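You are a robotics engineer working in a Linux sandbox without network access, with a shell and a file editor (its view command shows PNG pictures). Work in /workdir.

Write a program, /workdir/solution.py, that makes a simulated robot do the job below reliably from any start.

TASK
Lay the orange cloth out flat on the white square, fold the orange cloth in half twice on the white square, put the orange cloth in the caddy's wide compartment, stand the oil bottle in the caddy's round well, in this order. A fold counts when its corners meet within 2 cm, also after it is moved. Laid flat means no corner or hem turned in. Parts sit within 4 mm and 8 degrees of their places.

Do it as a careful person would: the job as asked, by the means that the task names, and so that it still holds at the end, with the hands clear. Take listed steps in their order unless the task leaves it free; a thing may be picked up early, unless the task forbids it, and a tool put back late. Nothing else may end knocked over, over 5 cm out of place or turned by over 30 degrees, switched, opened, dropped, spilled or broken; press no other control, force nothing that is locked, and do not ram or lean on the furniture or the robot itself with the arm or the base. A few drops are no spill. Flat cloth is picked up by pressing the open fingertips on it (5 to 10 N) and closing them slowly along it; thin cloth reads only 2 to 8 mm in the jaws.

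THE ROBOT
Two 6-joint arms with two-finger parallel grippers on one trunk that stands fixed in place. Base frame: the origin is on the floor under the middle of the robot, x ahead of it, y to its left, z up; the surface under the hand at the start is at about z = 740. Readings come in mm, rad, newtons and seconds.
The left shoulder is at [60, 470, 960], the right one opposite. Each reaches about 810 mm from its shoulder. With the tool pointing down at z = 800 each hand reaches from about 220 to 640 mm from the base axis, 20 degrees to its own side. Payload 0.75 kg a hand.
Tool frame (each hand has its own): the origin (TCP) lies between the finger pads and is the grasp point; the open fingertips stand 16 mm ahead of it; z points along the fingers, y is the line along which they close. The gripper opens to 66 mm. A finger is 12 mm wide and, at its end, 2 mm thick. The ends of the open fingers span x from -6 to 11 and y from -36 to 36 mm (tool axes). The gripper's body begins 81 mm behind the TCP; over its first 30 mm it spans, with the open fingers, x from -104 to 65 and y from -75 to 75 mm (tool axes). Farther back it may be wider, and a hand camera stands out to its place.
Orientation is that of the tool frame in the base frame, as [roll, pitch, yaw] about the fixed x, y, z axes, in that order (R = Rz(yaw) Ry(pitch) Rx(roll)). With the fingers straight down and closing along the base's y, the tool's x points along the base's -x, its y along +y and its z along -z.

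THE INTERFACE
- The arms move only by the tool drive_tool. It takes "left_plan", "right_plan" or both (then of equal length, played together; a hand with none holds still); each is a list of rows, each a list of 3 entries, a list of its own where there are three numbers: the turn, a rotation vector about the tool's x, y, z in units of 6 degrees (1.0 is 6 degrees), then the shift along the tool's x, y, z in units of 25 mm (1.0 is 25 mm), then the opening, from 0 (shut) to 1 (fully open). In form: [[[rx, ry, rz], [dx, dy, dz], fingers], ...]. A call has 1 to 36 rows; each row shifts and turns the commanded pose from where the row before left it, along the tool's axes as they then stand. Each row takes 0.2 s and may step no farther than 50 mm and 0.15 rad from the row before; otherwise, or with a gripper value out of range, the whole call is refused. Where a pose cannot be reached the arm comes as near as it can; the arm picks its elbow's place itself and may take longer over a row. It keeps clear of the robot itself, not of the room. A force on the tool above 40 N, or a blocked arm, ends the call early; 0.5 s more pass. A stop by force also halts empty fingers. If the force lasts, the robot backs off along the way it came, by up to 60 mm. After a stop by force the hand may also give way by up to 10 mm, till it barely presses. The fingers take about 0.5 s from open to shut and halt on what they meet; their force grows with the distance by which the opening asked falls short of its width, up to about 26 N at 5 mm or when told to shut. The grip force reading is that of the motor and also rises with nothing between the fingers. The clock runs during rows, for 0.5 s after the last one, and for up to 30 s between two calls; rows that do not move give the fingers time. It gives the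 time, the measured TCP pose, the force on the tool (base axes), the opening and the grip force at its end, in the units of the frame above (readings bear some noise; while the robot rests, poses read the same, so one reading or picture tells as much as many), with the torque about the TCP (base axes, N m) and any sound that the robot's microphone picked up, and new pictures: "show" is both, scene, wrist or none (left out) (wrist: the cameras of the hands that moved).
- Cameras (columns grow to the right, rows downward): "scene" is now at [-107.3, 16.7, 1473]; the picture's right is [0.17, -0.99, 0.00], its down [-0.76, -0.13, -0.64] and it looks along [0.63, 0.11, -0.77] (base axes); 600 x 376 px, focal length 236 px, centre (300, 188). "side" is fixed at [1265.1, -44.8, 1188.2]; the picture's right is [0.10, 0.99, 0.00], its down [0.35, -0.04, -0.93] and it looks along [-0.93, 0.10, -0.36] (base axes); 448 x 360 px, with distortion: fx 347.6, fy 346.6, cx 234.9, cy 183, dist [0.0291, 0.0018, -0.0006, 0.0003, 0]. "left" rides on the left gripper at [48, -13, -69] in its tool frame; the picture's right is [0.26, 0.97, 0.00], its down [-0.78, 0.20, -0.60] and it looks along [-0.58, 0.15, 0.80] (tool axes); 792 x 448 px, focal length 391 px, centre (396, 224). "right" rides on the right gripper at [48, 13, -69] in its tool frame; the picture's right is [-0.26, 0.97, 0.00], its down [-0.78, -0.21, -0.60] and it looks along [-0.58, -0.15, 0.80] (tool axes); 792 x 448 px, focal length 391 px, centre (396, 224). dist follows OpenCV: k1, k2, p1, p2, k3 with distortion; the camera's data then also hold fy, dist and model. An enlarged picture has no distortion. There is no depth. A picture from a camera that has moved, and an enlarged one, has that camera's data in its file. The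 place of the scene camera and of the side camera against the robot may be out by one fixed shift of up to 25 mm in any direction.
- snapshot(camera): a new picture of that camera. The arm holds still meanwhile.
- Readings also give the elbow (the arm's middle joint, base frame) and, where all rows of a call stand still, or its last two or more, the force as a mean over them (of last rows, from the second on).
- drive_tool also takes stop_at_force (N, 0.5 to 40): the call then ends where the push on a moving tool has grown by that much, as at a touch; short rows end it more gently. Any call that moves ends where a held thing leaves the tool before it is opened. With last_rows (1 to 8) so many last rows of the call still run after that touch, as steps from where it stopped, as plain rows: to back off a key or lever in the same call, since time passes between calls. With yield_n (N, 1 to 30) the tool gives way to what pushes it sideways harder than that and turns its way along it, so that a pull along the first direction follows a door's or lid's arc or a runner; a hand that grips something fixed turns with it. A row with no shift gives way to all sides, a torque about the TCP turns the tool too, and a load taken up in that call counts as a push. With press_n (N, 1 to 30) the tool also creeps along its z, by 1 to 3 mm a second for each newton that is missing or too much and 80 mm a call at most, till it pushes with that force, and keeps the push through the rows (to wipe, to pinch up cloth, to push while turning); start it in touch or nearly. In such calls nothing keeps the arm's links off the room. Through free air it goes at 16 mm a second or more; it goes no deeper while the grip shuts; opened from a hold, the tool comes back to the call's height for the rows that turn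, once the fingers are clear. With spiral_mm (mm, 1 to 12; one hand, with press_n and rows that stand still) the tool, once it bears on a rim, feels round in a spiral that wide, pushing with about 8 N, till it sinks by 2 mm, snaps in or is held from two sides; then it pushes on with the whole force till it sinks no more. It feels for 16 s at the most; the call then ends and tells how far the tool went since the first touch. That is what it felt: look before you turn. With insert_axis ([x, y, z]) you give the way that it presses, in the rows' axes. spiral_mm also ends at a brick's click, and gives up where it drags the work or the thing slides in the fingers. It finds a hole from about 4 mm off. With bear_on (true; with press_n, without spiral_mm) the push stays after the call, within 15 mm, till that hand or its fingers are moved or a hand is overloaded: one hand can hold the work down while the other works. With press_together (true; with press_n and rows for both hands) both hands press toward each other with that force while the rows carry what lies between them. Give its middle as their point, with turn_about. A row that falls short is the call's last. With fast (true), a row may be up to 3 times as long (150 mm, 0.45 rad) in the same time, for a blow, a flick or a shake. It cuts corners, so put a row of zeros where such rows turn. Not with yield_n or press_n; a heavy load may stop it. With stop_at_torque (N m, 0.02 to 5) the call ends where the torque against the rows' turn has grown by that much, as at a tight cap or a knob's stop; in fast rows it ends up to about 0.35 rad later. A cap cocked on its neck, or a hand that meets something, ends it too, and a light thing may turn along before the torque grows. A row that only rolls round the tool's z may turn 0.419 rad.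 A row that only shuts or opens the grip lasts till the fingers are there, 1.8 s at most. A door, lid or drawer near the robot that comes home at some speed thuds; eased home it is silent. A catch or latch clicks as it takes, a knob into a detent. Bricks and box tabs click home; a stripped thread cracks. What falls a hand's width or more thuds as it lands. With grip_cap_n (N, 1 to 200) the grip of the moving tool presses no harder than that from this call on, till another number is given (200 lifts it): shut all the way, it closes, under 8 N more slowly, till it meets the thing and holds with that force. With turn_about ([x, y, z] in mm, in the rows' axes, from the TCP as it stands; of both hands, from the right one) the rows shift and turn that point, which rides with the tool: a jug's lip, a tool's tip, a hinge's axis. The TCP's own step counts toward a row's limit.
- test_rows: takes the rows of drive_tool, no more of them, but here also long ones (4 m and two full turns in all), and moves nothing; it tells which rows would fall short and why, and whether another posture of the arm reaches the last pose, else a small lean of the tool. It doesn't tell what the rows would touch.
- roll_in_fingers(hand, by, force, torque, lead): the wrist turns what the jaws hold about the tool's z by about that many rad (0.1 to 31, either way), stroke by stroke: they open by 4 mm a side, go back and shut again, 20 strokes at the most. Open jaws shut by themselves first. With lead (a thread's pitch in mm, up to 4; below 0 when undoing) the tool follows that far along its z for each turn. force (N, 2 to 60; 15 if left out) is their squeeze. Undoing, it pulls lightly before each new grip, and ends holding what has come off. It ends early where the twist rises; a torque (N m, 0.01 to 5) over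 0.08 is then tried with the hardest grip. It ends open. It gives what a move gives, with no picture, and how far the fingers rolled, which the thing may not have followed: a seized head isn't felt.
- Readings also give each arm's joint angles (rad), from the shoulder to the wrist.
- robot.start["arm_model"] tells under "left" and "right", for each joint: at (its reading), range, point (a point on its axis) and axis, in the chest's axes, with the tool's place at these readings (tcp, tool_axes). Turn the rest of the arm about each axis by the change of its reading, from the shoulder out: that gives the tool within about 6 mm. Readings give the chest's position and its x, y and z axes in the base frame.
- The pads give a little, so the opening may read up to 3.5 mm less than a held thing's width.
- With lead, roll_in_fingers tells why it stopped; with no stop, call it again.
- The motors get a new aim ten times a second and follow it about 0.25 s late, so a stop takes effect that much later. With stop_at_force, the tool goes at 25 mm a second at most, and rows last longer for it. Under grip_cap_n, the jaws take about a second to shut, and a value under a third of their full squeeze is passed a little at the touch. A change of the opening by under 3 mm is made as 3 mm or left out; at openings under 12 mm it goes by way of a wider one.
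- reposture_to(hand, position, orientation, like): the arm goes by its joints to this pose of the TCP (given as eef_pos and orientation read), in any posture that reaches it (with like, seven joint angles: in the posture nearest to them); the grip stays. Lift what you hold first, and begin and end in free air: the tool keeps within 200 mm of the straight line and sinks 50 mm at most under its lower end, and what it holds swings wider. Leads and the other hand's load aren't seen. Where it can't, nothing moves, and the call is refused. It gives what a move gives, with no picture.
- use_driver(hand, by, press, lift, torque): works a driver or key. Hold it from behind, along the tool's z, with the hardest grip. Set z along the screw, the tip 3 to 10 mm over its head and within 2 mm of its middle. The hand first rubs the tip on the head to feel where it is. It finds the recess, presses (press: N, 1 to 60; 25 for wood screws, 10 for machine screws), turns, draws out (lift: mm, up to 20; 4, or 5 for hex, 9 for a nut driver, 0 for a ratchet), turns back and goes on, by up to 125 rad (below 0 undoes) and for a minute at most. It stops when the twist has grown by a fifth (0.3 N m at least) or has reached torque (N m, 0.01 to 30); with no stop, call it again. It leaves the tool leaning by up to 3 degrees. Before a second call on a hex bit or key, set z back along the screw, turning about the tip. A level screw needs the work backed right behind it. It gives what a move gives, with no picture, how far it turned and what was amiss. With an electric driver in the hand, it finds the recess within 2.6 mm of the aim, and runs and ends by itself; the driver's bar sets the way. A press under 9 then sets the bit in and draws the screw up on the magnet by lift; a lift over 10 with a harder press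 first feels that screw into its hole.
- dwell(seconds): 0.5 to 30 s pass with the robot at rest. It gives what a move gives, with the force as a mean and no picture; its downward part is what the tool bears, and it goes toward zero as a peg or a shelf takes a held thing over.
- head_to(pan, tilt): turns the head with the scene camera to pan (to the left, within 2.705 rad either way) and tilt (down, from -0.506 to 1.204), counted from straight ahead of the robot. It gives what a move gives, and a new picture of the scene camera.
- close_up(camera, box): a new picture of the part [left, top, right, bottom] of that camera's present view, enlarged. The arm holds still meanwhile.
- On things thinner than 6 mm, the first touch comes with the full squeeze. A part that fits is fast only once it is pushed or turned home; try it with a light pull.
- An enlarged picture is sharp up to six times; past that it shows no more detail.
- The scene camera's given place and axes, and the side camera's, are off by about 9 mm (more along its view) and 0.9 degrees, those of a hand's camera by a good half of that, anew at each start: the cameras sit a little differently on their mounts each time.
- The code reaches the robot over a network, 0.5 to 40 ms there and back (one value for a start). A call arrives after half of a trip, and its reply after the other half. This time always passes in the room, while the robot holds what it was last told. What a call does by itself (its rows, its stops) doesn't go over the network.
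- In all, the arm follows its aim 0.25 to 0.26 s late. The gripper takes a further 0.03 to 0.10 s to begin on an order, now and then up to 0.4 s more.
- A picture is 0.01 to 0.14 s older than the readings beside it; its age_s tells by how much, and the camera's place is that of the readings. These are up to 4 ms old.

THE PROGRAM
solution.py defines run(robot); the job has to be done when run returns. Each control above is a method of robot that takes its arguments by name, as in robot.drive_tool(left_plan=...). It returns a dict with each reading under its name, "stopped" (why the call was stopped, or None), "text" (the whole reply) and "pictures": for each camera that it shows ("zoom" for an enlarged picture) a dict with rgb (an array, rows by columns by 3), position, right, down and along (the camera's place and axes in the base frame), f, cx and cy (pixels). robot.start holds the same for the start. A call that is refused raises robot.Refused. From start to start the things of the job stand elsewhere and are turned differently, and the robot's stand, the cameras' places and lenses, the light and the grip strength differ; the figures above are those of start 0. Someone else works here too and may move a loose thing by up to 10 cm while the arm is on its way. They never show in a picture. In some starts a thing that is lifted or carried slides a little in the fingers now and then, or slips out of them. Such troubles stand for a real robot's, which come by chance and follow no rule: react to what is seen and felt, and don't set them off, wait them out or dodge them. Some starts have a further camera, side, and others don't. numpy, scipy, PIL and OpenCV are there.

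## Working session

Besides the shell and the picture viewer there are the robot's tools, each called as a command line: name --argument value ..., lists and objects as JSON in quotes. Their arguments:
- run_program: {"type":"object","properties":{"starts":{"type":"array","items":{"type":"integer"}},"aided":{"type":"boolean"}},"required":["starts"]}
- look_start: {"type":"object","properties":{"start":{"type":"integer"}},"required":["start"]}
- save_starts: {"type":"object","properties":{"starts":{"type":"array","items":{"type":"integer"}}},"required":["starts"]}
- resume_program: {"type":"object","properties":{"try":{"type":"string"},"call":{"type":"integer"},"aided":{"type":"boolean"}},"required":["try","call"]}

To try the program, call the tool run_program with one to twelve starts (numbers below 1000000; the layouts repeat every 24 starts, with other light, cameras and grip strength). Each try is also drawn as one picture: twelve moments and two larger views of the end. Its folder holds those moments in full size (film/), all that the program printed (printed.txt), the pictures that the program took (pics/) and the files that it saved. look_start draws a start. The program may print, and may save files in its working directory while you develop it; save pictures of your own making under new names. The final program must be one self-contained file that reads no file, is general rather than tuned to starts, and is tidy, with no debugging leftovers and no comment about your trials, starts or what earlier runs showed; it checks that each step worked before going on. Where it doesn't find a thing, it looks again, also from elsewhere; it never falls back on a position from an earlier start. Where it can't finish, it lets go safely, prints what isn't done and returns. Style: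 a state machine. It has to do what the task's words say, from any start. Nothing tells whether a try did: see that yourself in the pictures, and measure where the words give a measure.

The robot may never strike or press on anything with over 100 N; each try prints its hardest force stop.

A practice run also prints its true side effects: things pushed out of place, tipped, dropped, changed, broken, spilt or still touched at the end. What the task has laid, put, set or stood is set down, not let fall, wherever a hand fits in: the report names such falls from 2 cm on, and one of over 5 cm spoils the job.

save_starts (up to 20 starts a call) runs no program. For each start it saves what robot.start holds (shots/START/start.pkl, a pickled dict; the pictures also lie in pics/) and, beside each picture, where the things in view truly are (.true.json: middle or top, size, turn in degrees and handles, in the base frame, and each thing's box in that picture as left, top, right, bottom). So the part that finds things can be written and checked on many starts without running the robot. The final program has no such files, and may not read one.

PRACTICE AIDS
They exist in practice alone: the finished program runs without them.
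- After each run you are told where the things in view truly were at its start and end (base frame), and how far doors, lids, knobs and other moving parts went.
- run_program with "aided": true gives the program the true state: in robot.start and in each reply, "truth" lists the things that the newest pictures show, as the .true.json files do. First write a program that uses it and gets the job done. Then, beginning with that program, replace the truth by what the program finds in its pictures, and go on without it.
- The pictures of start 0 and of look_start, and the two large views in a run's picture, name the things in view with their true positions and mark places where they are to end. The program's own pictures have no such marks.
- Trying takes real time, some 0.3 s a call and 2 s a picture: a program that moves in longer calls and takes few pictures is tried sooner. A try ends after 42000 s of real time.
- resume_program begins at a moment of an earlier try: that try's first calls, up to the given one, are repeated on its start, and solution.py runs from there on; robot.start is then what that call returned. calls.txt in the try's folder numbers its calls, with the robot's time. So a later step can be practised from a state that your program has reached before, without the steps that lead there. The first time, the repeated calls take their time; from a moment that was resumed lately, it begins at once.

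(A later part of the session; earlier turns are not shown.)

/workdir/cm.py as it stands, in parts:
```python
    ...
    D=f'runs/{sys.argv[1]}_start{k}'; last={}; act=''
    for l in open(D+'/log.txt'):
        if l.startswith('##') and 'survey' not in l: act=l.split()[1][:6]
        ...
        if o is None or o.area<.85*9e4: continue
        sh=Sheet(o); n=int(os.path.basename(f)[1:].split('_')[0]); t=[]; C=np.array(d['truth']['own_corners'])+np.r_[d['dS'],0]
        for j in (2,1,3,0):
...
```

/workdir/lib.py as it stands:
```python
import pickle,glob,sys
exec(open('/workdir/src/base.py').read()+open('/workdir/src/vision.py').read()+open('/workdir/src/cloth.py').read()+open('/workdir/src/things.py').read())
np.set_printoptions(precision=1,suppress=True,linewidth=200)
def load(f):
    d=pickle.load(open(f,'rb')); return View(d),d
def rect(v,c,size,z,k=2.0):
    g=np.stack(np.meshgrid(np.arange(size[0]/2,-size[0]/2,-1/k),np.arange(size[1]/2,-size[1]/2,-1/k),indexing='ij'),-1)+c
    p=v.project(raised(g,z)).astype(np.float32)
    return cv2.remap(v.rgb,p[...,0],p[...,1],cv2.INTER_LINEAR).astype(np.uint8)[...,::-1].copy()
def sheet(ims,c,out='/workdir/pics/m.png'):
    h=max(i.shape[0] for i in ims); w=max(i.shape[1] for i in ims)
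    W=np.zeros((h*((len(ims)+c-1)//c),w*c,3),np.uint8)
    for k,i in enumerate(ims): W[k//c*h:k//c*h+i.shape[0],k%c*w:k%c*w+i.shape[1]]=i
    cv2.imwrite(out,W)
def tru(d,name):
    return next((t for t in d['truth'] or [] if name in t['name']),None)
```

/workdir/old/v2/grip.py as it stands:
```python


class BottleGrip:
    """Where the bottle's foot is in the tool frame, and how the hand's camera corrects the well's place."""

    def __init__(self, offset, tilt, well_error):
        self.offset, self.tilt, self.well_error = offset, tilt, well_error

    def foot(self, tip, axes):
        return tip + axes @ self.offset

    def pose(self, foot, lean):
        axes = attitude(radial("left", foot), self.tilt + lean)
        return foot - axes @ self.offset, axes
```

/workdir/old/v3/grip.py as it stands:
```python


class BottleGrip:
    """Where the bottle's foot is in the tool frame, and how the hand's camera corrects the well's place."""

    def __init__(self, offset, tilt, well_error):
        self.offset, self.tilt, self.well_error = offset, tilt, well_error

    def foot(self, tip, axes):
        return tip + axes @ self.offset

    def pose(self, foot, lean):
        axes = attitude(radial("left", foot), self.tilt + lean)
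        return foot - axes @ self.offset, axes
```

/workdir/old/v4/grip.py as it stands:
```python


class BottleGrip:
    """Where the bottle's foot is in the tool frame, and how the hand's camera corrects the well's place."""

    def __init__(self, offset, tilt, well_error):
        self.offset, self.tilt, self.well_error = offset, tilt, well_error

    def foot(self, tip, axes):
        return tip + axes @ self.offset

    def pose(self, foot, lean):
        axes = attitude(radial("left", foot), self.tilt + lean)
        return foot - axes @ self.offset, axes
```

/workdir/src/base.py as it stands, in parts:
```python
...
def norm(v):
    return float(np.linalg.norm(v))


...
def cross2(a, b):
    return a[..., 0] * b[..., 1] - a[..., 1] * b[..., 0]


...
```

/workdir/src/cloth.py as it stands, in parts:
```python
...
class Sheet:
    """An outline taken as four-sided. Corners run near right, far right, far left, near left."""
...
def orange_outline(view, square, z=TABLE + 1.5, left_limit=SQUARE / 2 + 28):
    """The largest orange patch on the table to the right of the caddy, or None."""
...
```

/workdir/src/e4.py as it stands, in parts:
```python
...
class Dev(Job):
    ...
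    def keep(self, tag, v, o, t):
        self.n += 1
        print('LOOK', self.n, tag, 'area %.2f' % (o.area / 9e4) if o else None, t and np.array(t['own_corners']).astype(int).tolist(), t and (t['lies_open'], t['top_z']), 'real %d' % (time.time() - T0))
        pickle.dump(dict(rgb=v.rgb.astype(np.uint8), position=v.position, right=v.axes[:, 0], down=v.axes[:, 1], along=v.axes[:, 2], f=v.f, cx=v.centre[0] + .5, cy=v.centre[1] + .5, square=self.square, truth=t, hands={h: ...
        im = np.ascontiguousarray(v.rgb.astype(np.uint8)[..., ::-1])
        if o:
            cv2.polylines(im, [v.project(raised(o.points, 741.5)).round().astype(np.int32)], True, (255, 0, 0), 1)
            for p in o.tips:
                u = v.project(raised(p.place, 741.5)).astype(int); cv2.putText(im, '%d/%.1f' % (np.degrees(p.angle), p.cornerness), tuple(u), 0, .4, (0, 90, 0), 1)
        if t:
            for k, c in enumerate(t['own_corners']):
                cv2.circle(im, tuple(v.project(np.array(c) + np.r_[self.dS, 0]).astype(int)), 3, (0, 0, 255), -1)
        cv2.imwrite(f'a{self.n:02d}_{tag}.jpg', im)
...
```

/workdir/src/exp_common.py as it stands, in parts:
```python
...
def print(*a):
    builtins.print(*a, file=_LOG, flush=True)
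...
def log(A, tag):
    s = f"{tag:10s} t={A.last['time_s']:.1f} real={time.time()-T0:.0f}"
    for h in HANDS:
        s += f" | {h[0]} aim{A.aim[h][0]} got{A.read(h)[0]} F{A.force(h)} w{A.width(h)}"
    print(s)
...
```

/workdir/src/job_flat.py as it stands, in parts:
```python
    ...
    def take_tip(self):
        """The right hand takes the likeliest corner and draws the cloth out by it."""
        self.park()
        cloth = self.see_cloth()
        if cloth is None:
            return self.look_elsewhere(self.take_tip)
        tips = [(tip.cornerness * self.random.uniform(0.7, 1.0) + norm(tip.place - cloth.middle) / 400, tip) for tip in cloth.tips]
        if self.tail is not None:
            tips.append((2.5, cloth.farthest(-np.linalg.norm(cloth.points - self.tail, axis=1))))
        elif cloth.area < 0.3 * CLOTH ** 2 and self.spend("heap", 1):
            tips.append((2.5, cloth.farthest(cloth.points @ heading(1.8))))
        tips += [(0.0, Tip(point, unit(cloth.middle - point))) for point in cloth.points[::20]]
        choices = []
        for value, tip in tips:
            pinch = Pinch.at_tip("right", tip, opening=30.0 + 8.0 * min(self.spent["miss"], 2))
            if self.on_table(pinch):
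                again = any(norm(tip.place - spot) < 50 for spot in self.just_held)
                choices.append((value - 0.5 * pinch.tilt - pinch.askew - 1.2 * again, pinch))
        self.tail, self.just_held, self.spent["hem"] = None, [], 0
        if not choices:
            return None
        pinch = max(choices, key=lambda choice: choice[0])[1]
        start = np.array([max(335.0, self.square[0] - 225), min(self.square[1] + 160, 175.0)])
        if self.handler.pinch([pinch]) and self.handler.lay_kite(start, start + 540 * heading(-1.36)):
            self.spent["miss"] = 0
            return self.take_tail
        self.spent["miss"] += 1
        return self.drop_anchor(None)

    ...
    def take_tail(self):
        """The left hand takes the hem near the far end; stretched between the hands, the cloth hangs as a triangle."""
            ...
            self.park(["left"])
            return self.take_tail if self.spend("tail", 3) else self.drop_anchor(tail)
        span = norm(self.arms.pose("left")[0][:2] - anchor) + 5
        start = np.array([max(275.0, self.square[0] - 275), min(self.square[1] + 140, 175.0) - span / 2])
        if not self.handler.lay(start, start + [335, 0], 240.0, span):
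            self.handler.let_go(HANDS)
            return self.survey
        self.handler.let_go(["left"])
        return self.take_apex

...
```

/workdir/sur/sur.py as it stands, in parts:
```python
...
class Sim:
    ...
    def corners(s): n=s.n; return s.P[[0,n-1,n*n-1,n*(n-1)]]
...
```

View /workdir/pics/m.png

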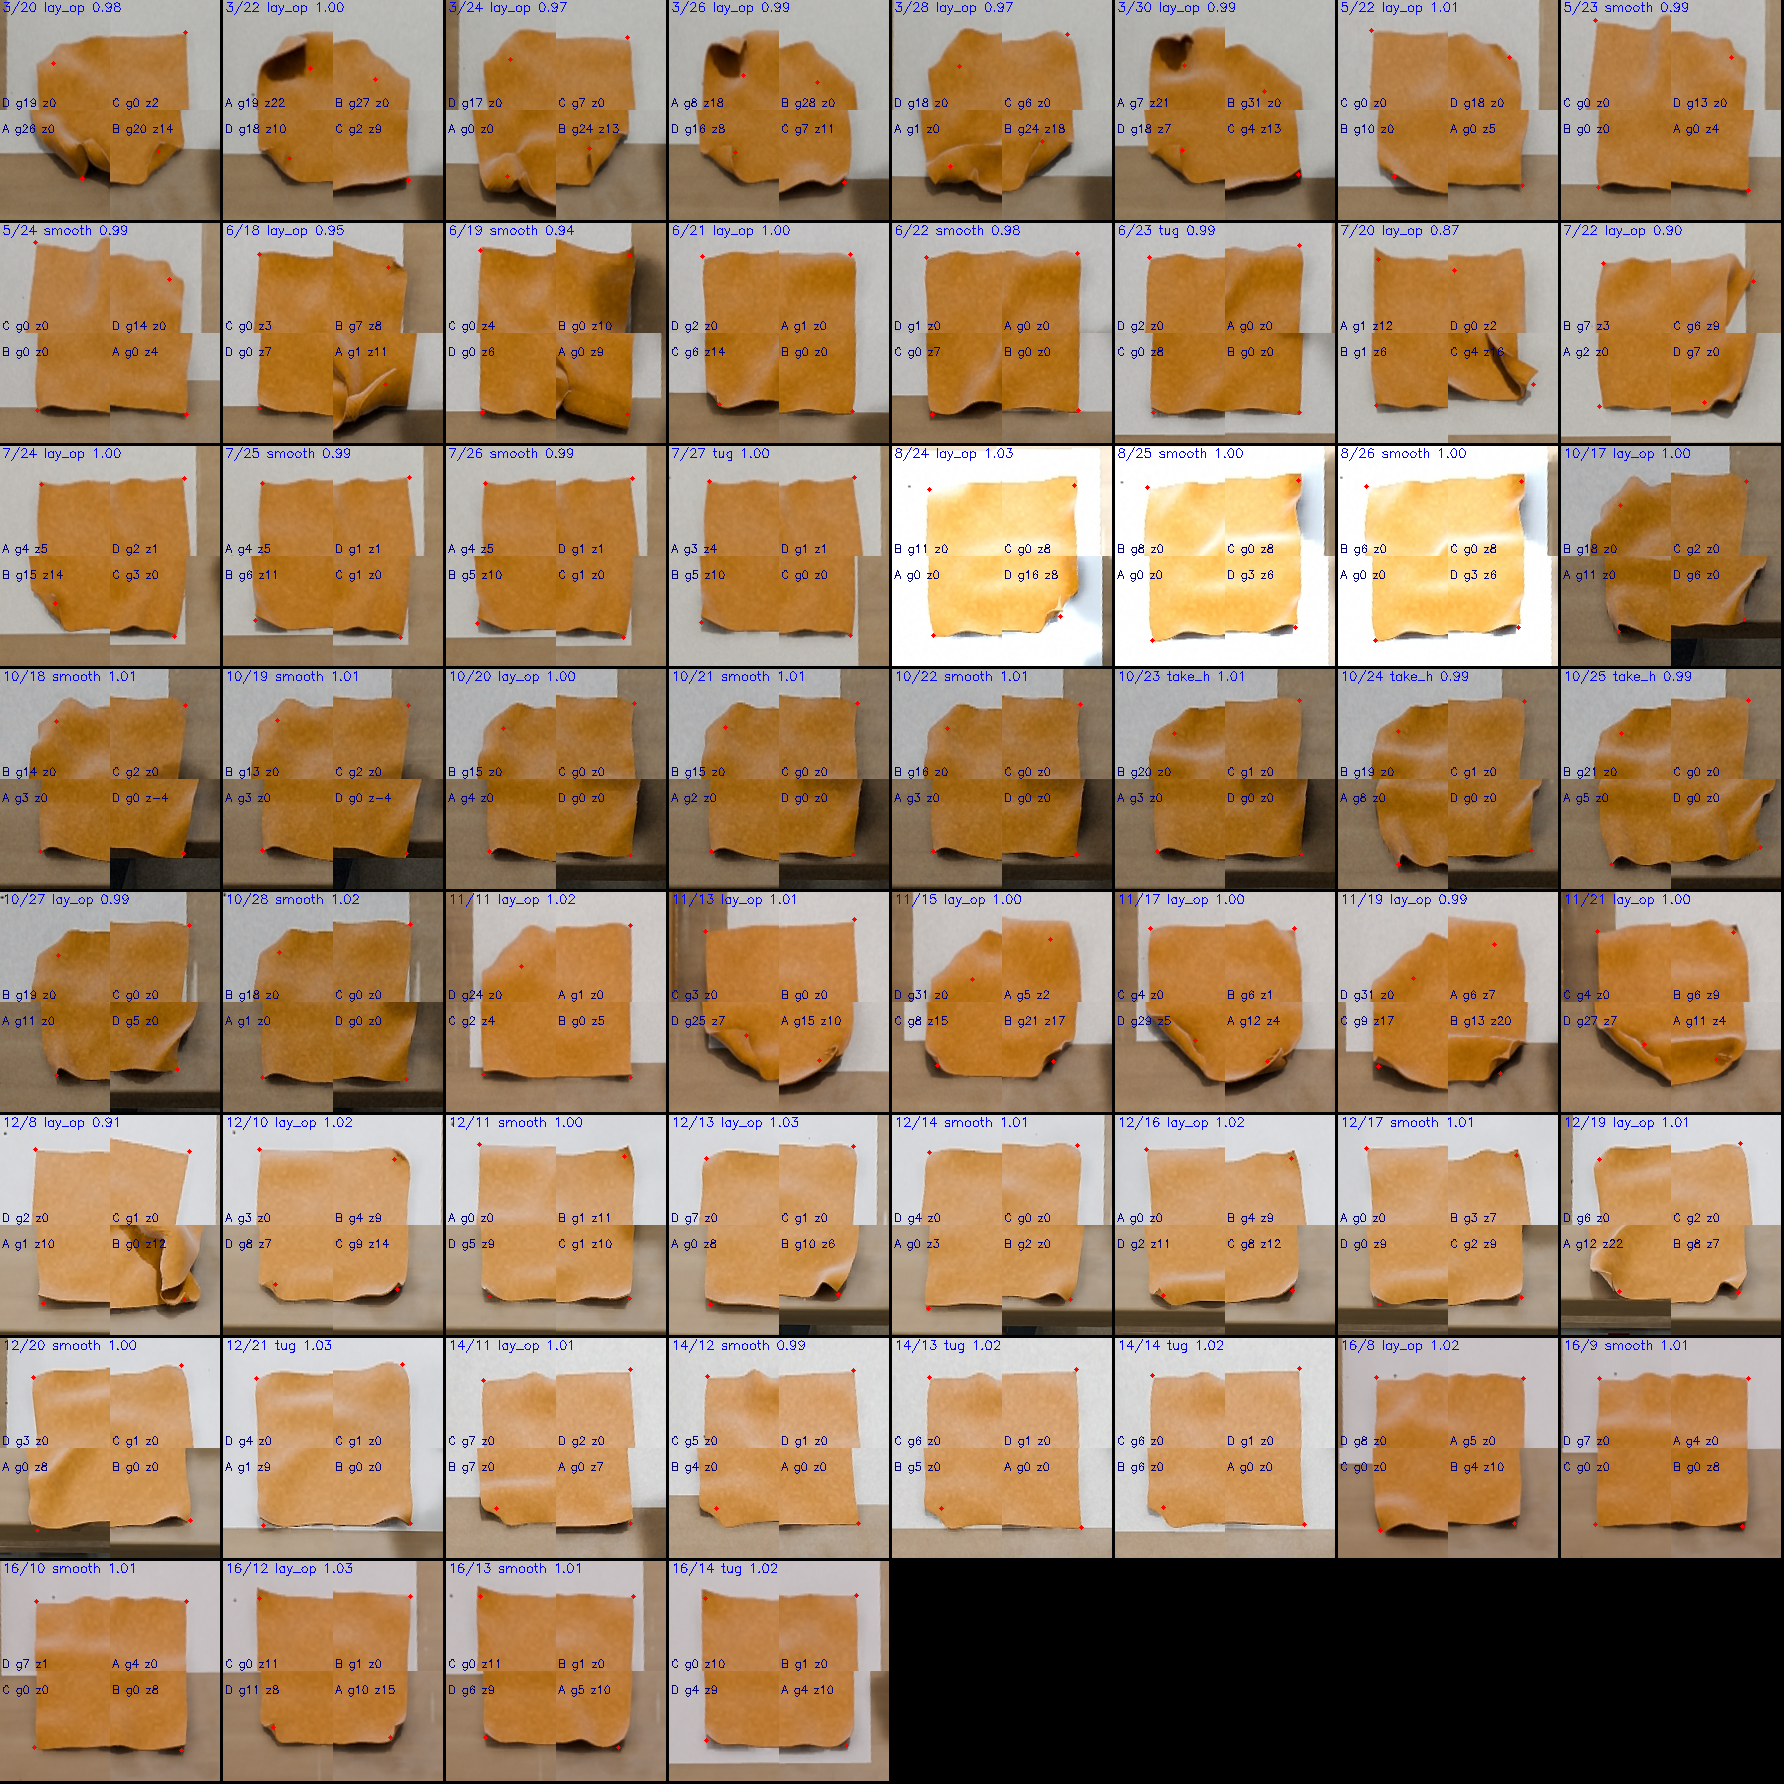

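```bash
cd /workdir && cat > an29.py <<'P'
from lib import *
import os,re
ims=[]
for D in sorted(glob.glob('runs/018_*')+glob.glob('runs/028_*')):
    fs=sorted(glob.glob(D+'/v*.pkl'),key=lambda f:int(os.path.basename(f)[1:].split('_')[0])); L=open(D+'/log.txt').read()
    for i,f in enumerate(fs):
        if 'take_apex' in f and i+2<len(fs) and 'hang' in fs[i+1] and 'survey' in fs[i+2] and 'take_tail' in fs[i-2] and 'hang' in fs[i-1]:
            n=int(os.path.basename(fs[i-2])[1:].split('_')[0]); m=re.search(r'LOOK %d take_tail.*?PINCH \[\(\'l\', \[(.*?)\]'%n,L,re.S); Qp=np.array(eval(m.group(1)))
            v,d=load(fs[i-2]); C=np.array(d['truth']['own_corners'])+np.r_[d['dS'],0]; A=d['hands']['right'][0]; a=np.argmin(np.linalg.norm(C-A,axis=1)); t=(a+2)%4
            side='near' if cross2(C[t,:2]-A[:2],Qp-A[:2])>0 else 'far'
            v2,d2=load(fs[i+2]); o=orange_outline(v2,d2['square']); sh=Sheet(o); C2=np.array(d2['truth']['own_corners'])+np.r_[d2['dS'],0]
            k=np.argmin(np.linalg.norm(sh.corners-C2[t,:2],axis=1)); vv,dd=load(f)
            print(D[5:],'anchor off %2d'%norm(C[a]-A),'Q %3d %s tailz %2d'%(norm(C[t,:2]-Qp),side,C[t,2]-741),'area %.2f'%(o.area/9e4),'tail k%d in %2d z %2d'%(k,norm(sh.corners[k]-C2[t,:2]),C2[t,2]-741),'gaps',sh.gaps.astype(int))
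            i1=rect(v,(C[t,:2]+Qp)/2,(150,150),742,1); cv2.circle(i1,tuple((75-(Qp-(C[t,:2]+Qp)/2)[::-1]).astype(int)),3,(255,0,0),-1); cv2.circle(i1,tuple((75-(C[t,:2]-(C[t,:2]+Qp)/2)[::-1]).astype(int)),2,(0,0,255),-1)
            T=np.array(dd['truth']['own_corners'])[t,:2]+dd['dS']; i2=rect(vv,T-[10,15],(150,150),742,1); cv2.circle(i2,(60,65),2,(0,0,255),-1)
            i3=rect(v2,sh.corners[k]+45*sh.inward[k],(150,150),742,1); im=np.hstack([i1,i2,i3]); cv2.putText(im,D[5:]+' '+side,(2,11),0,.42,(255,0,0),1); ims.append(cv2.copyMakeBorder(im,0,2,0,2,0))
sheet(ims,4)
P
python3 an29.py
```

```text
018_start0 anchor off  5 Q  45 far tailz  9 area 1.01 tail k2 in  2 z  8 gaps [9 0 0 2]
018_start0 anchor off 16 Q  84 far tailz  8 area 1.00 tail k2 in  6 z 12 gaps [1 7 1 8]
018_start1 anchor off  3 Q  34 near tailz  0 area 0.80 tail k2 in  9 z 14 gaps [0 0 0 5]
018_start11 anchor off  1 Q  20 near tailz  8 area 0.92 tail k2 in 30 z  8 gaps [ 1  4 11  2]
018_start13 anchor off 19 Q  70 far tailz  2 area 1.00 tail k2 in 40 z  4 gaps [ 0  1 21  5]
018_start15 anchor off 26 Q  59 near tailz  0 area 0.92 tail k2 in  4 z 11 gaps [14  1  0  9]
018_start15 anchor off 13 Q  30 near tailz  0 area 0.99 tail k2 in  6 z 18 gaps [0 2 0 2]
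018_start18 anchor off  9 Q  60 far tailz 31 area 0.97 tail k2 in  3 z  7 gaps [0 3 0 4]
018_start2 anchor off 11 Q  38 near tailz  0 area 0.93 tail k2 in  2 z  1 gaps [ 0 20  4  2]
018_start4 anchor off 11 Q  31 near tailz  0 area 1.00 tail k2 in 42 z  0 gaps [16  0 15  1]
018_start5 anchor off  4 Q  77 near tailz  0 area 0.27 tail k2 in 18 z  0 gaps [ 5 15  0  9]
018_start8 anchor off  4 Q  78 near tailz  4 area 1.00 tail k2 in  3 z  0 gaps [0 0 5 4]
028_start10 anchor off 27 Q  37 near tailz  0 area 1.00 tail k2 in 27 z  0 gaps [ 6  2 18 11]
028_start11 anchor off 19 Q  23 near tailz  0 area 1.02 tail k2 in 43 z  0 gaps [ 0  1 24  2]
028_start12 anchor off  3 Q  79 near tailz  3 area 0.91 tail k2 in  1 z  0 gaps [0 1 2 1]
028_start14 anchor off 10 Q  81 near tailz  0 area 1.01 tail k2 in  5 z  0 gaps [0 2 7 7]
028_start16 anchor off 15 Q  48 near tailz  2 area 1.02 tail k2 in  4 z  0 gaps [4 5 8 0]
028_start3 anchor off  7 Q  79 far tailz  0 area 0.98 tail k2 in 25 z  0 gaps [20  0 19 26]
028_start5 anchor off 24 Q  78 far tailz  0 area 1.01 tail k2 in  3 z  0 gaps [ 0 18  0 10]
028_start6 anchor off 50 Q  81 far tailz  2 area 0.77 tail k2 in  1 z  2 gaps [12  0  2  4]
028_start6 anchor off  6 Q  37 near tailz  0 area 0.95 tail k2 in  0 z  3 gaps [1 7 0 0]
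028_start7 anchor off 13 Q  52 far tailz  2 area 0.87 tail k2 in  4 z 12 gaps [4 0 1 1]
028_start8 anchor off 35 Q  71 near tailz  8 area 0.79 tail k2 in  5 z  9 gaps [0 5 1 4]
```

View /workdir/pics/m.png

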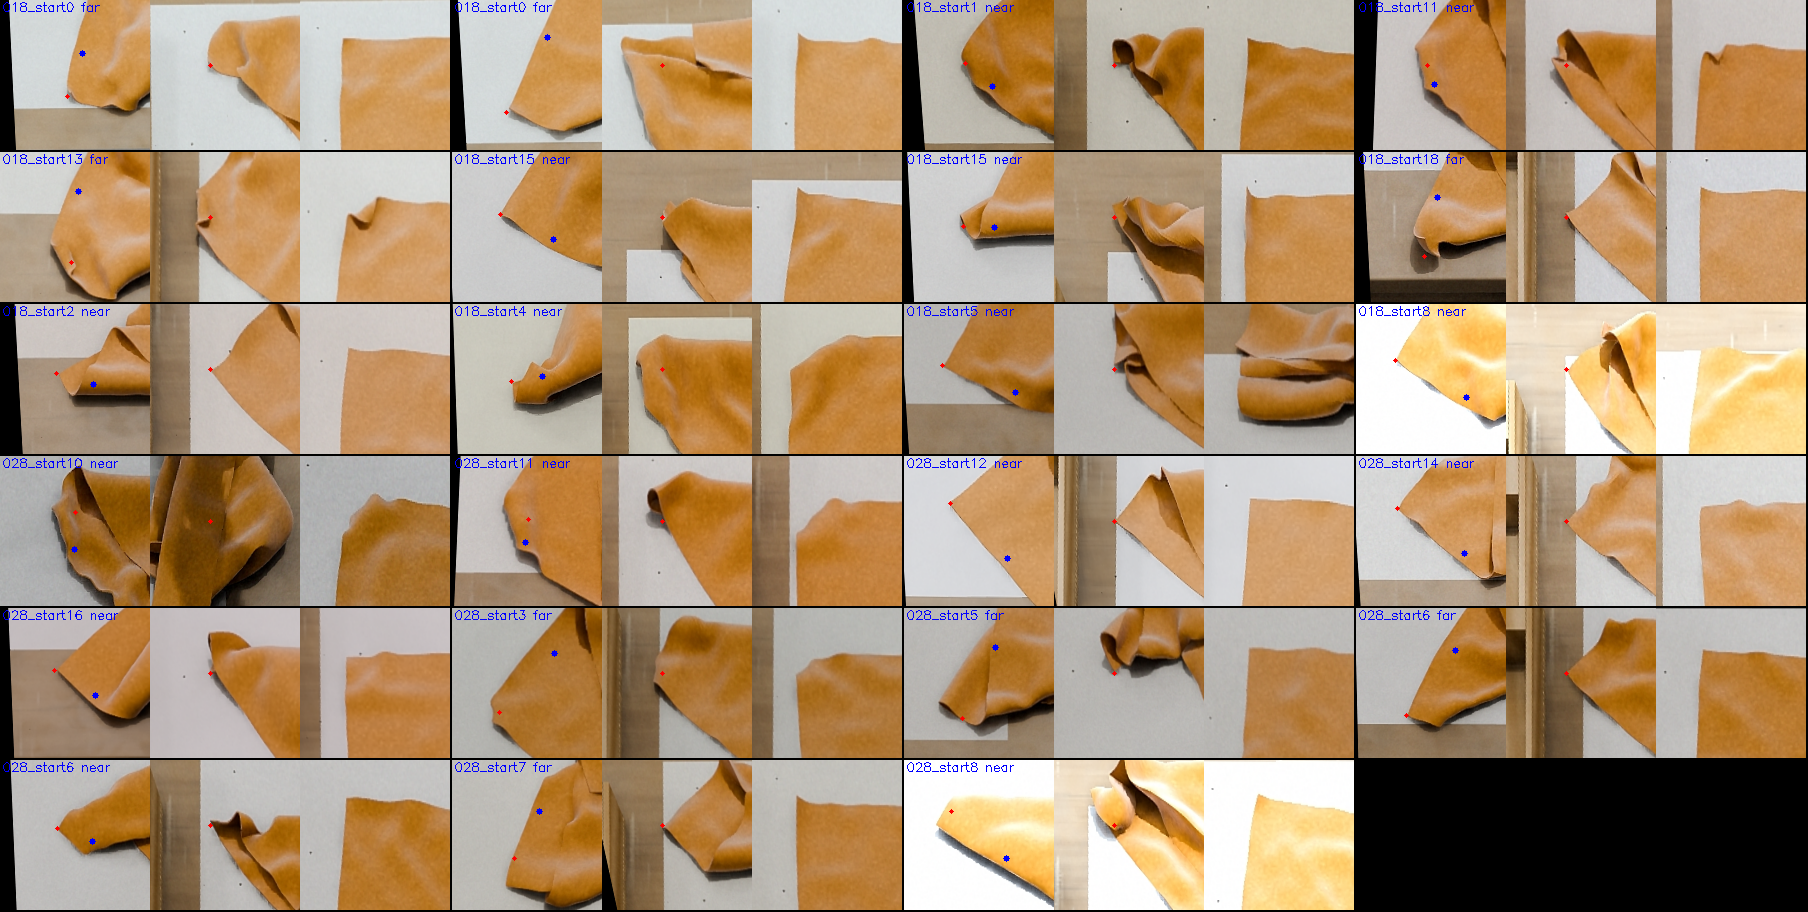

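```bash
cd /workdir; ls; ls src; wc -l src/*.py; cat build.sh
```

```text
__pycache__
an1.py
an10.py
an11.py
an12.py
an13.py
an14.py
an15.py
an16.py
an17.py
an2.py
an28.py
an29.py
an3.py
an4.py
an5.py
an6.py
an7.py
an8.py
an9.py
build.sh
cm.py
fm.sh
lib.py
mk.sh
mont.py
ms.sh
old
pics
pz.py
runs
seq.sh
shots
sl.sh
solution.py
src
start0
sur
t1.py
t2.py
vz.py
zs.sh
base.py
cloth.py
e1.py
e2.py
e3.py
e4.py
exp_common.py
grip.py
handling.py
job_bottle.py
job_flat.py
job_fold.py
job_look.py
r10.py
r11.py
r12.py
r13.py
r14.py
r15.py
r16.py
r17.py
r18.py
r19.py
r20.py
r21.py
r22.py
r23.py
r3.py
r4.py
r5.py
r6.py
r7.py
r8.py
r9.py
things.py
vision.py
x1.py
   321 src/base.py
   154 src/cloth.py
    19 src/e1.py
    36 src/e2.py
    80 src/e3.py
    93 src/e4.py
    25 src/exp_common.py
    14 src/grip.py
   256 src/handling.py
   111 src/job_bottle.py
   174 src/job_flat.py
    86 src/job_fold.py
   101 src/job_look.py
    51 src/r10.py
    33 src/r11.py
    22 src/r12.py
    19 src/r13.py
    33 src/r14.py
    11 src/r15.py
     7 src/r16.py
     2 src/r17.py
    21 src/r18.py
     2 src/r19.py
     2 src/r20.py
     7 src/r21.py
     6 src/r22.py
    14 src/r23.py
    63 src/r3.py
    85 src/r4.py
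    47 src/r5.py
    31 src/r6.py
    72 src/r7.py
    24 src/r8.py
    18 src/r9.py
    79 src/things.py
   231 src/vision.py
   141 src/x1.py
  2491 total
#!/bin/sh
cd /workdir; cat src/base.py src/vision.py src/cloth.py src/things.py src/handling.py src/grip.py src/job_look.py src/job_flat.py src/job_fold.py src/job_bottle.py src/exp_common.py src/e4.py "$@" > solution.py; python3 -m py_compile solution.py
```

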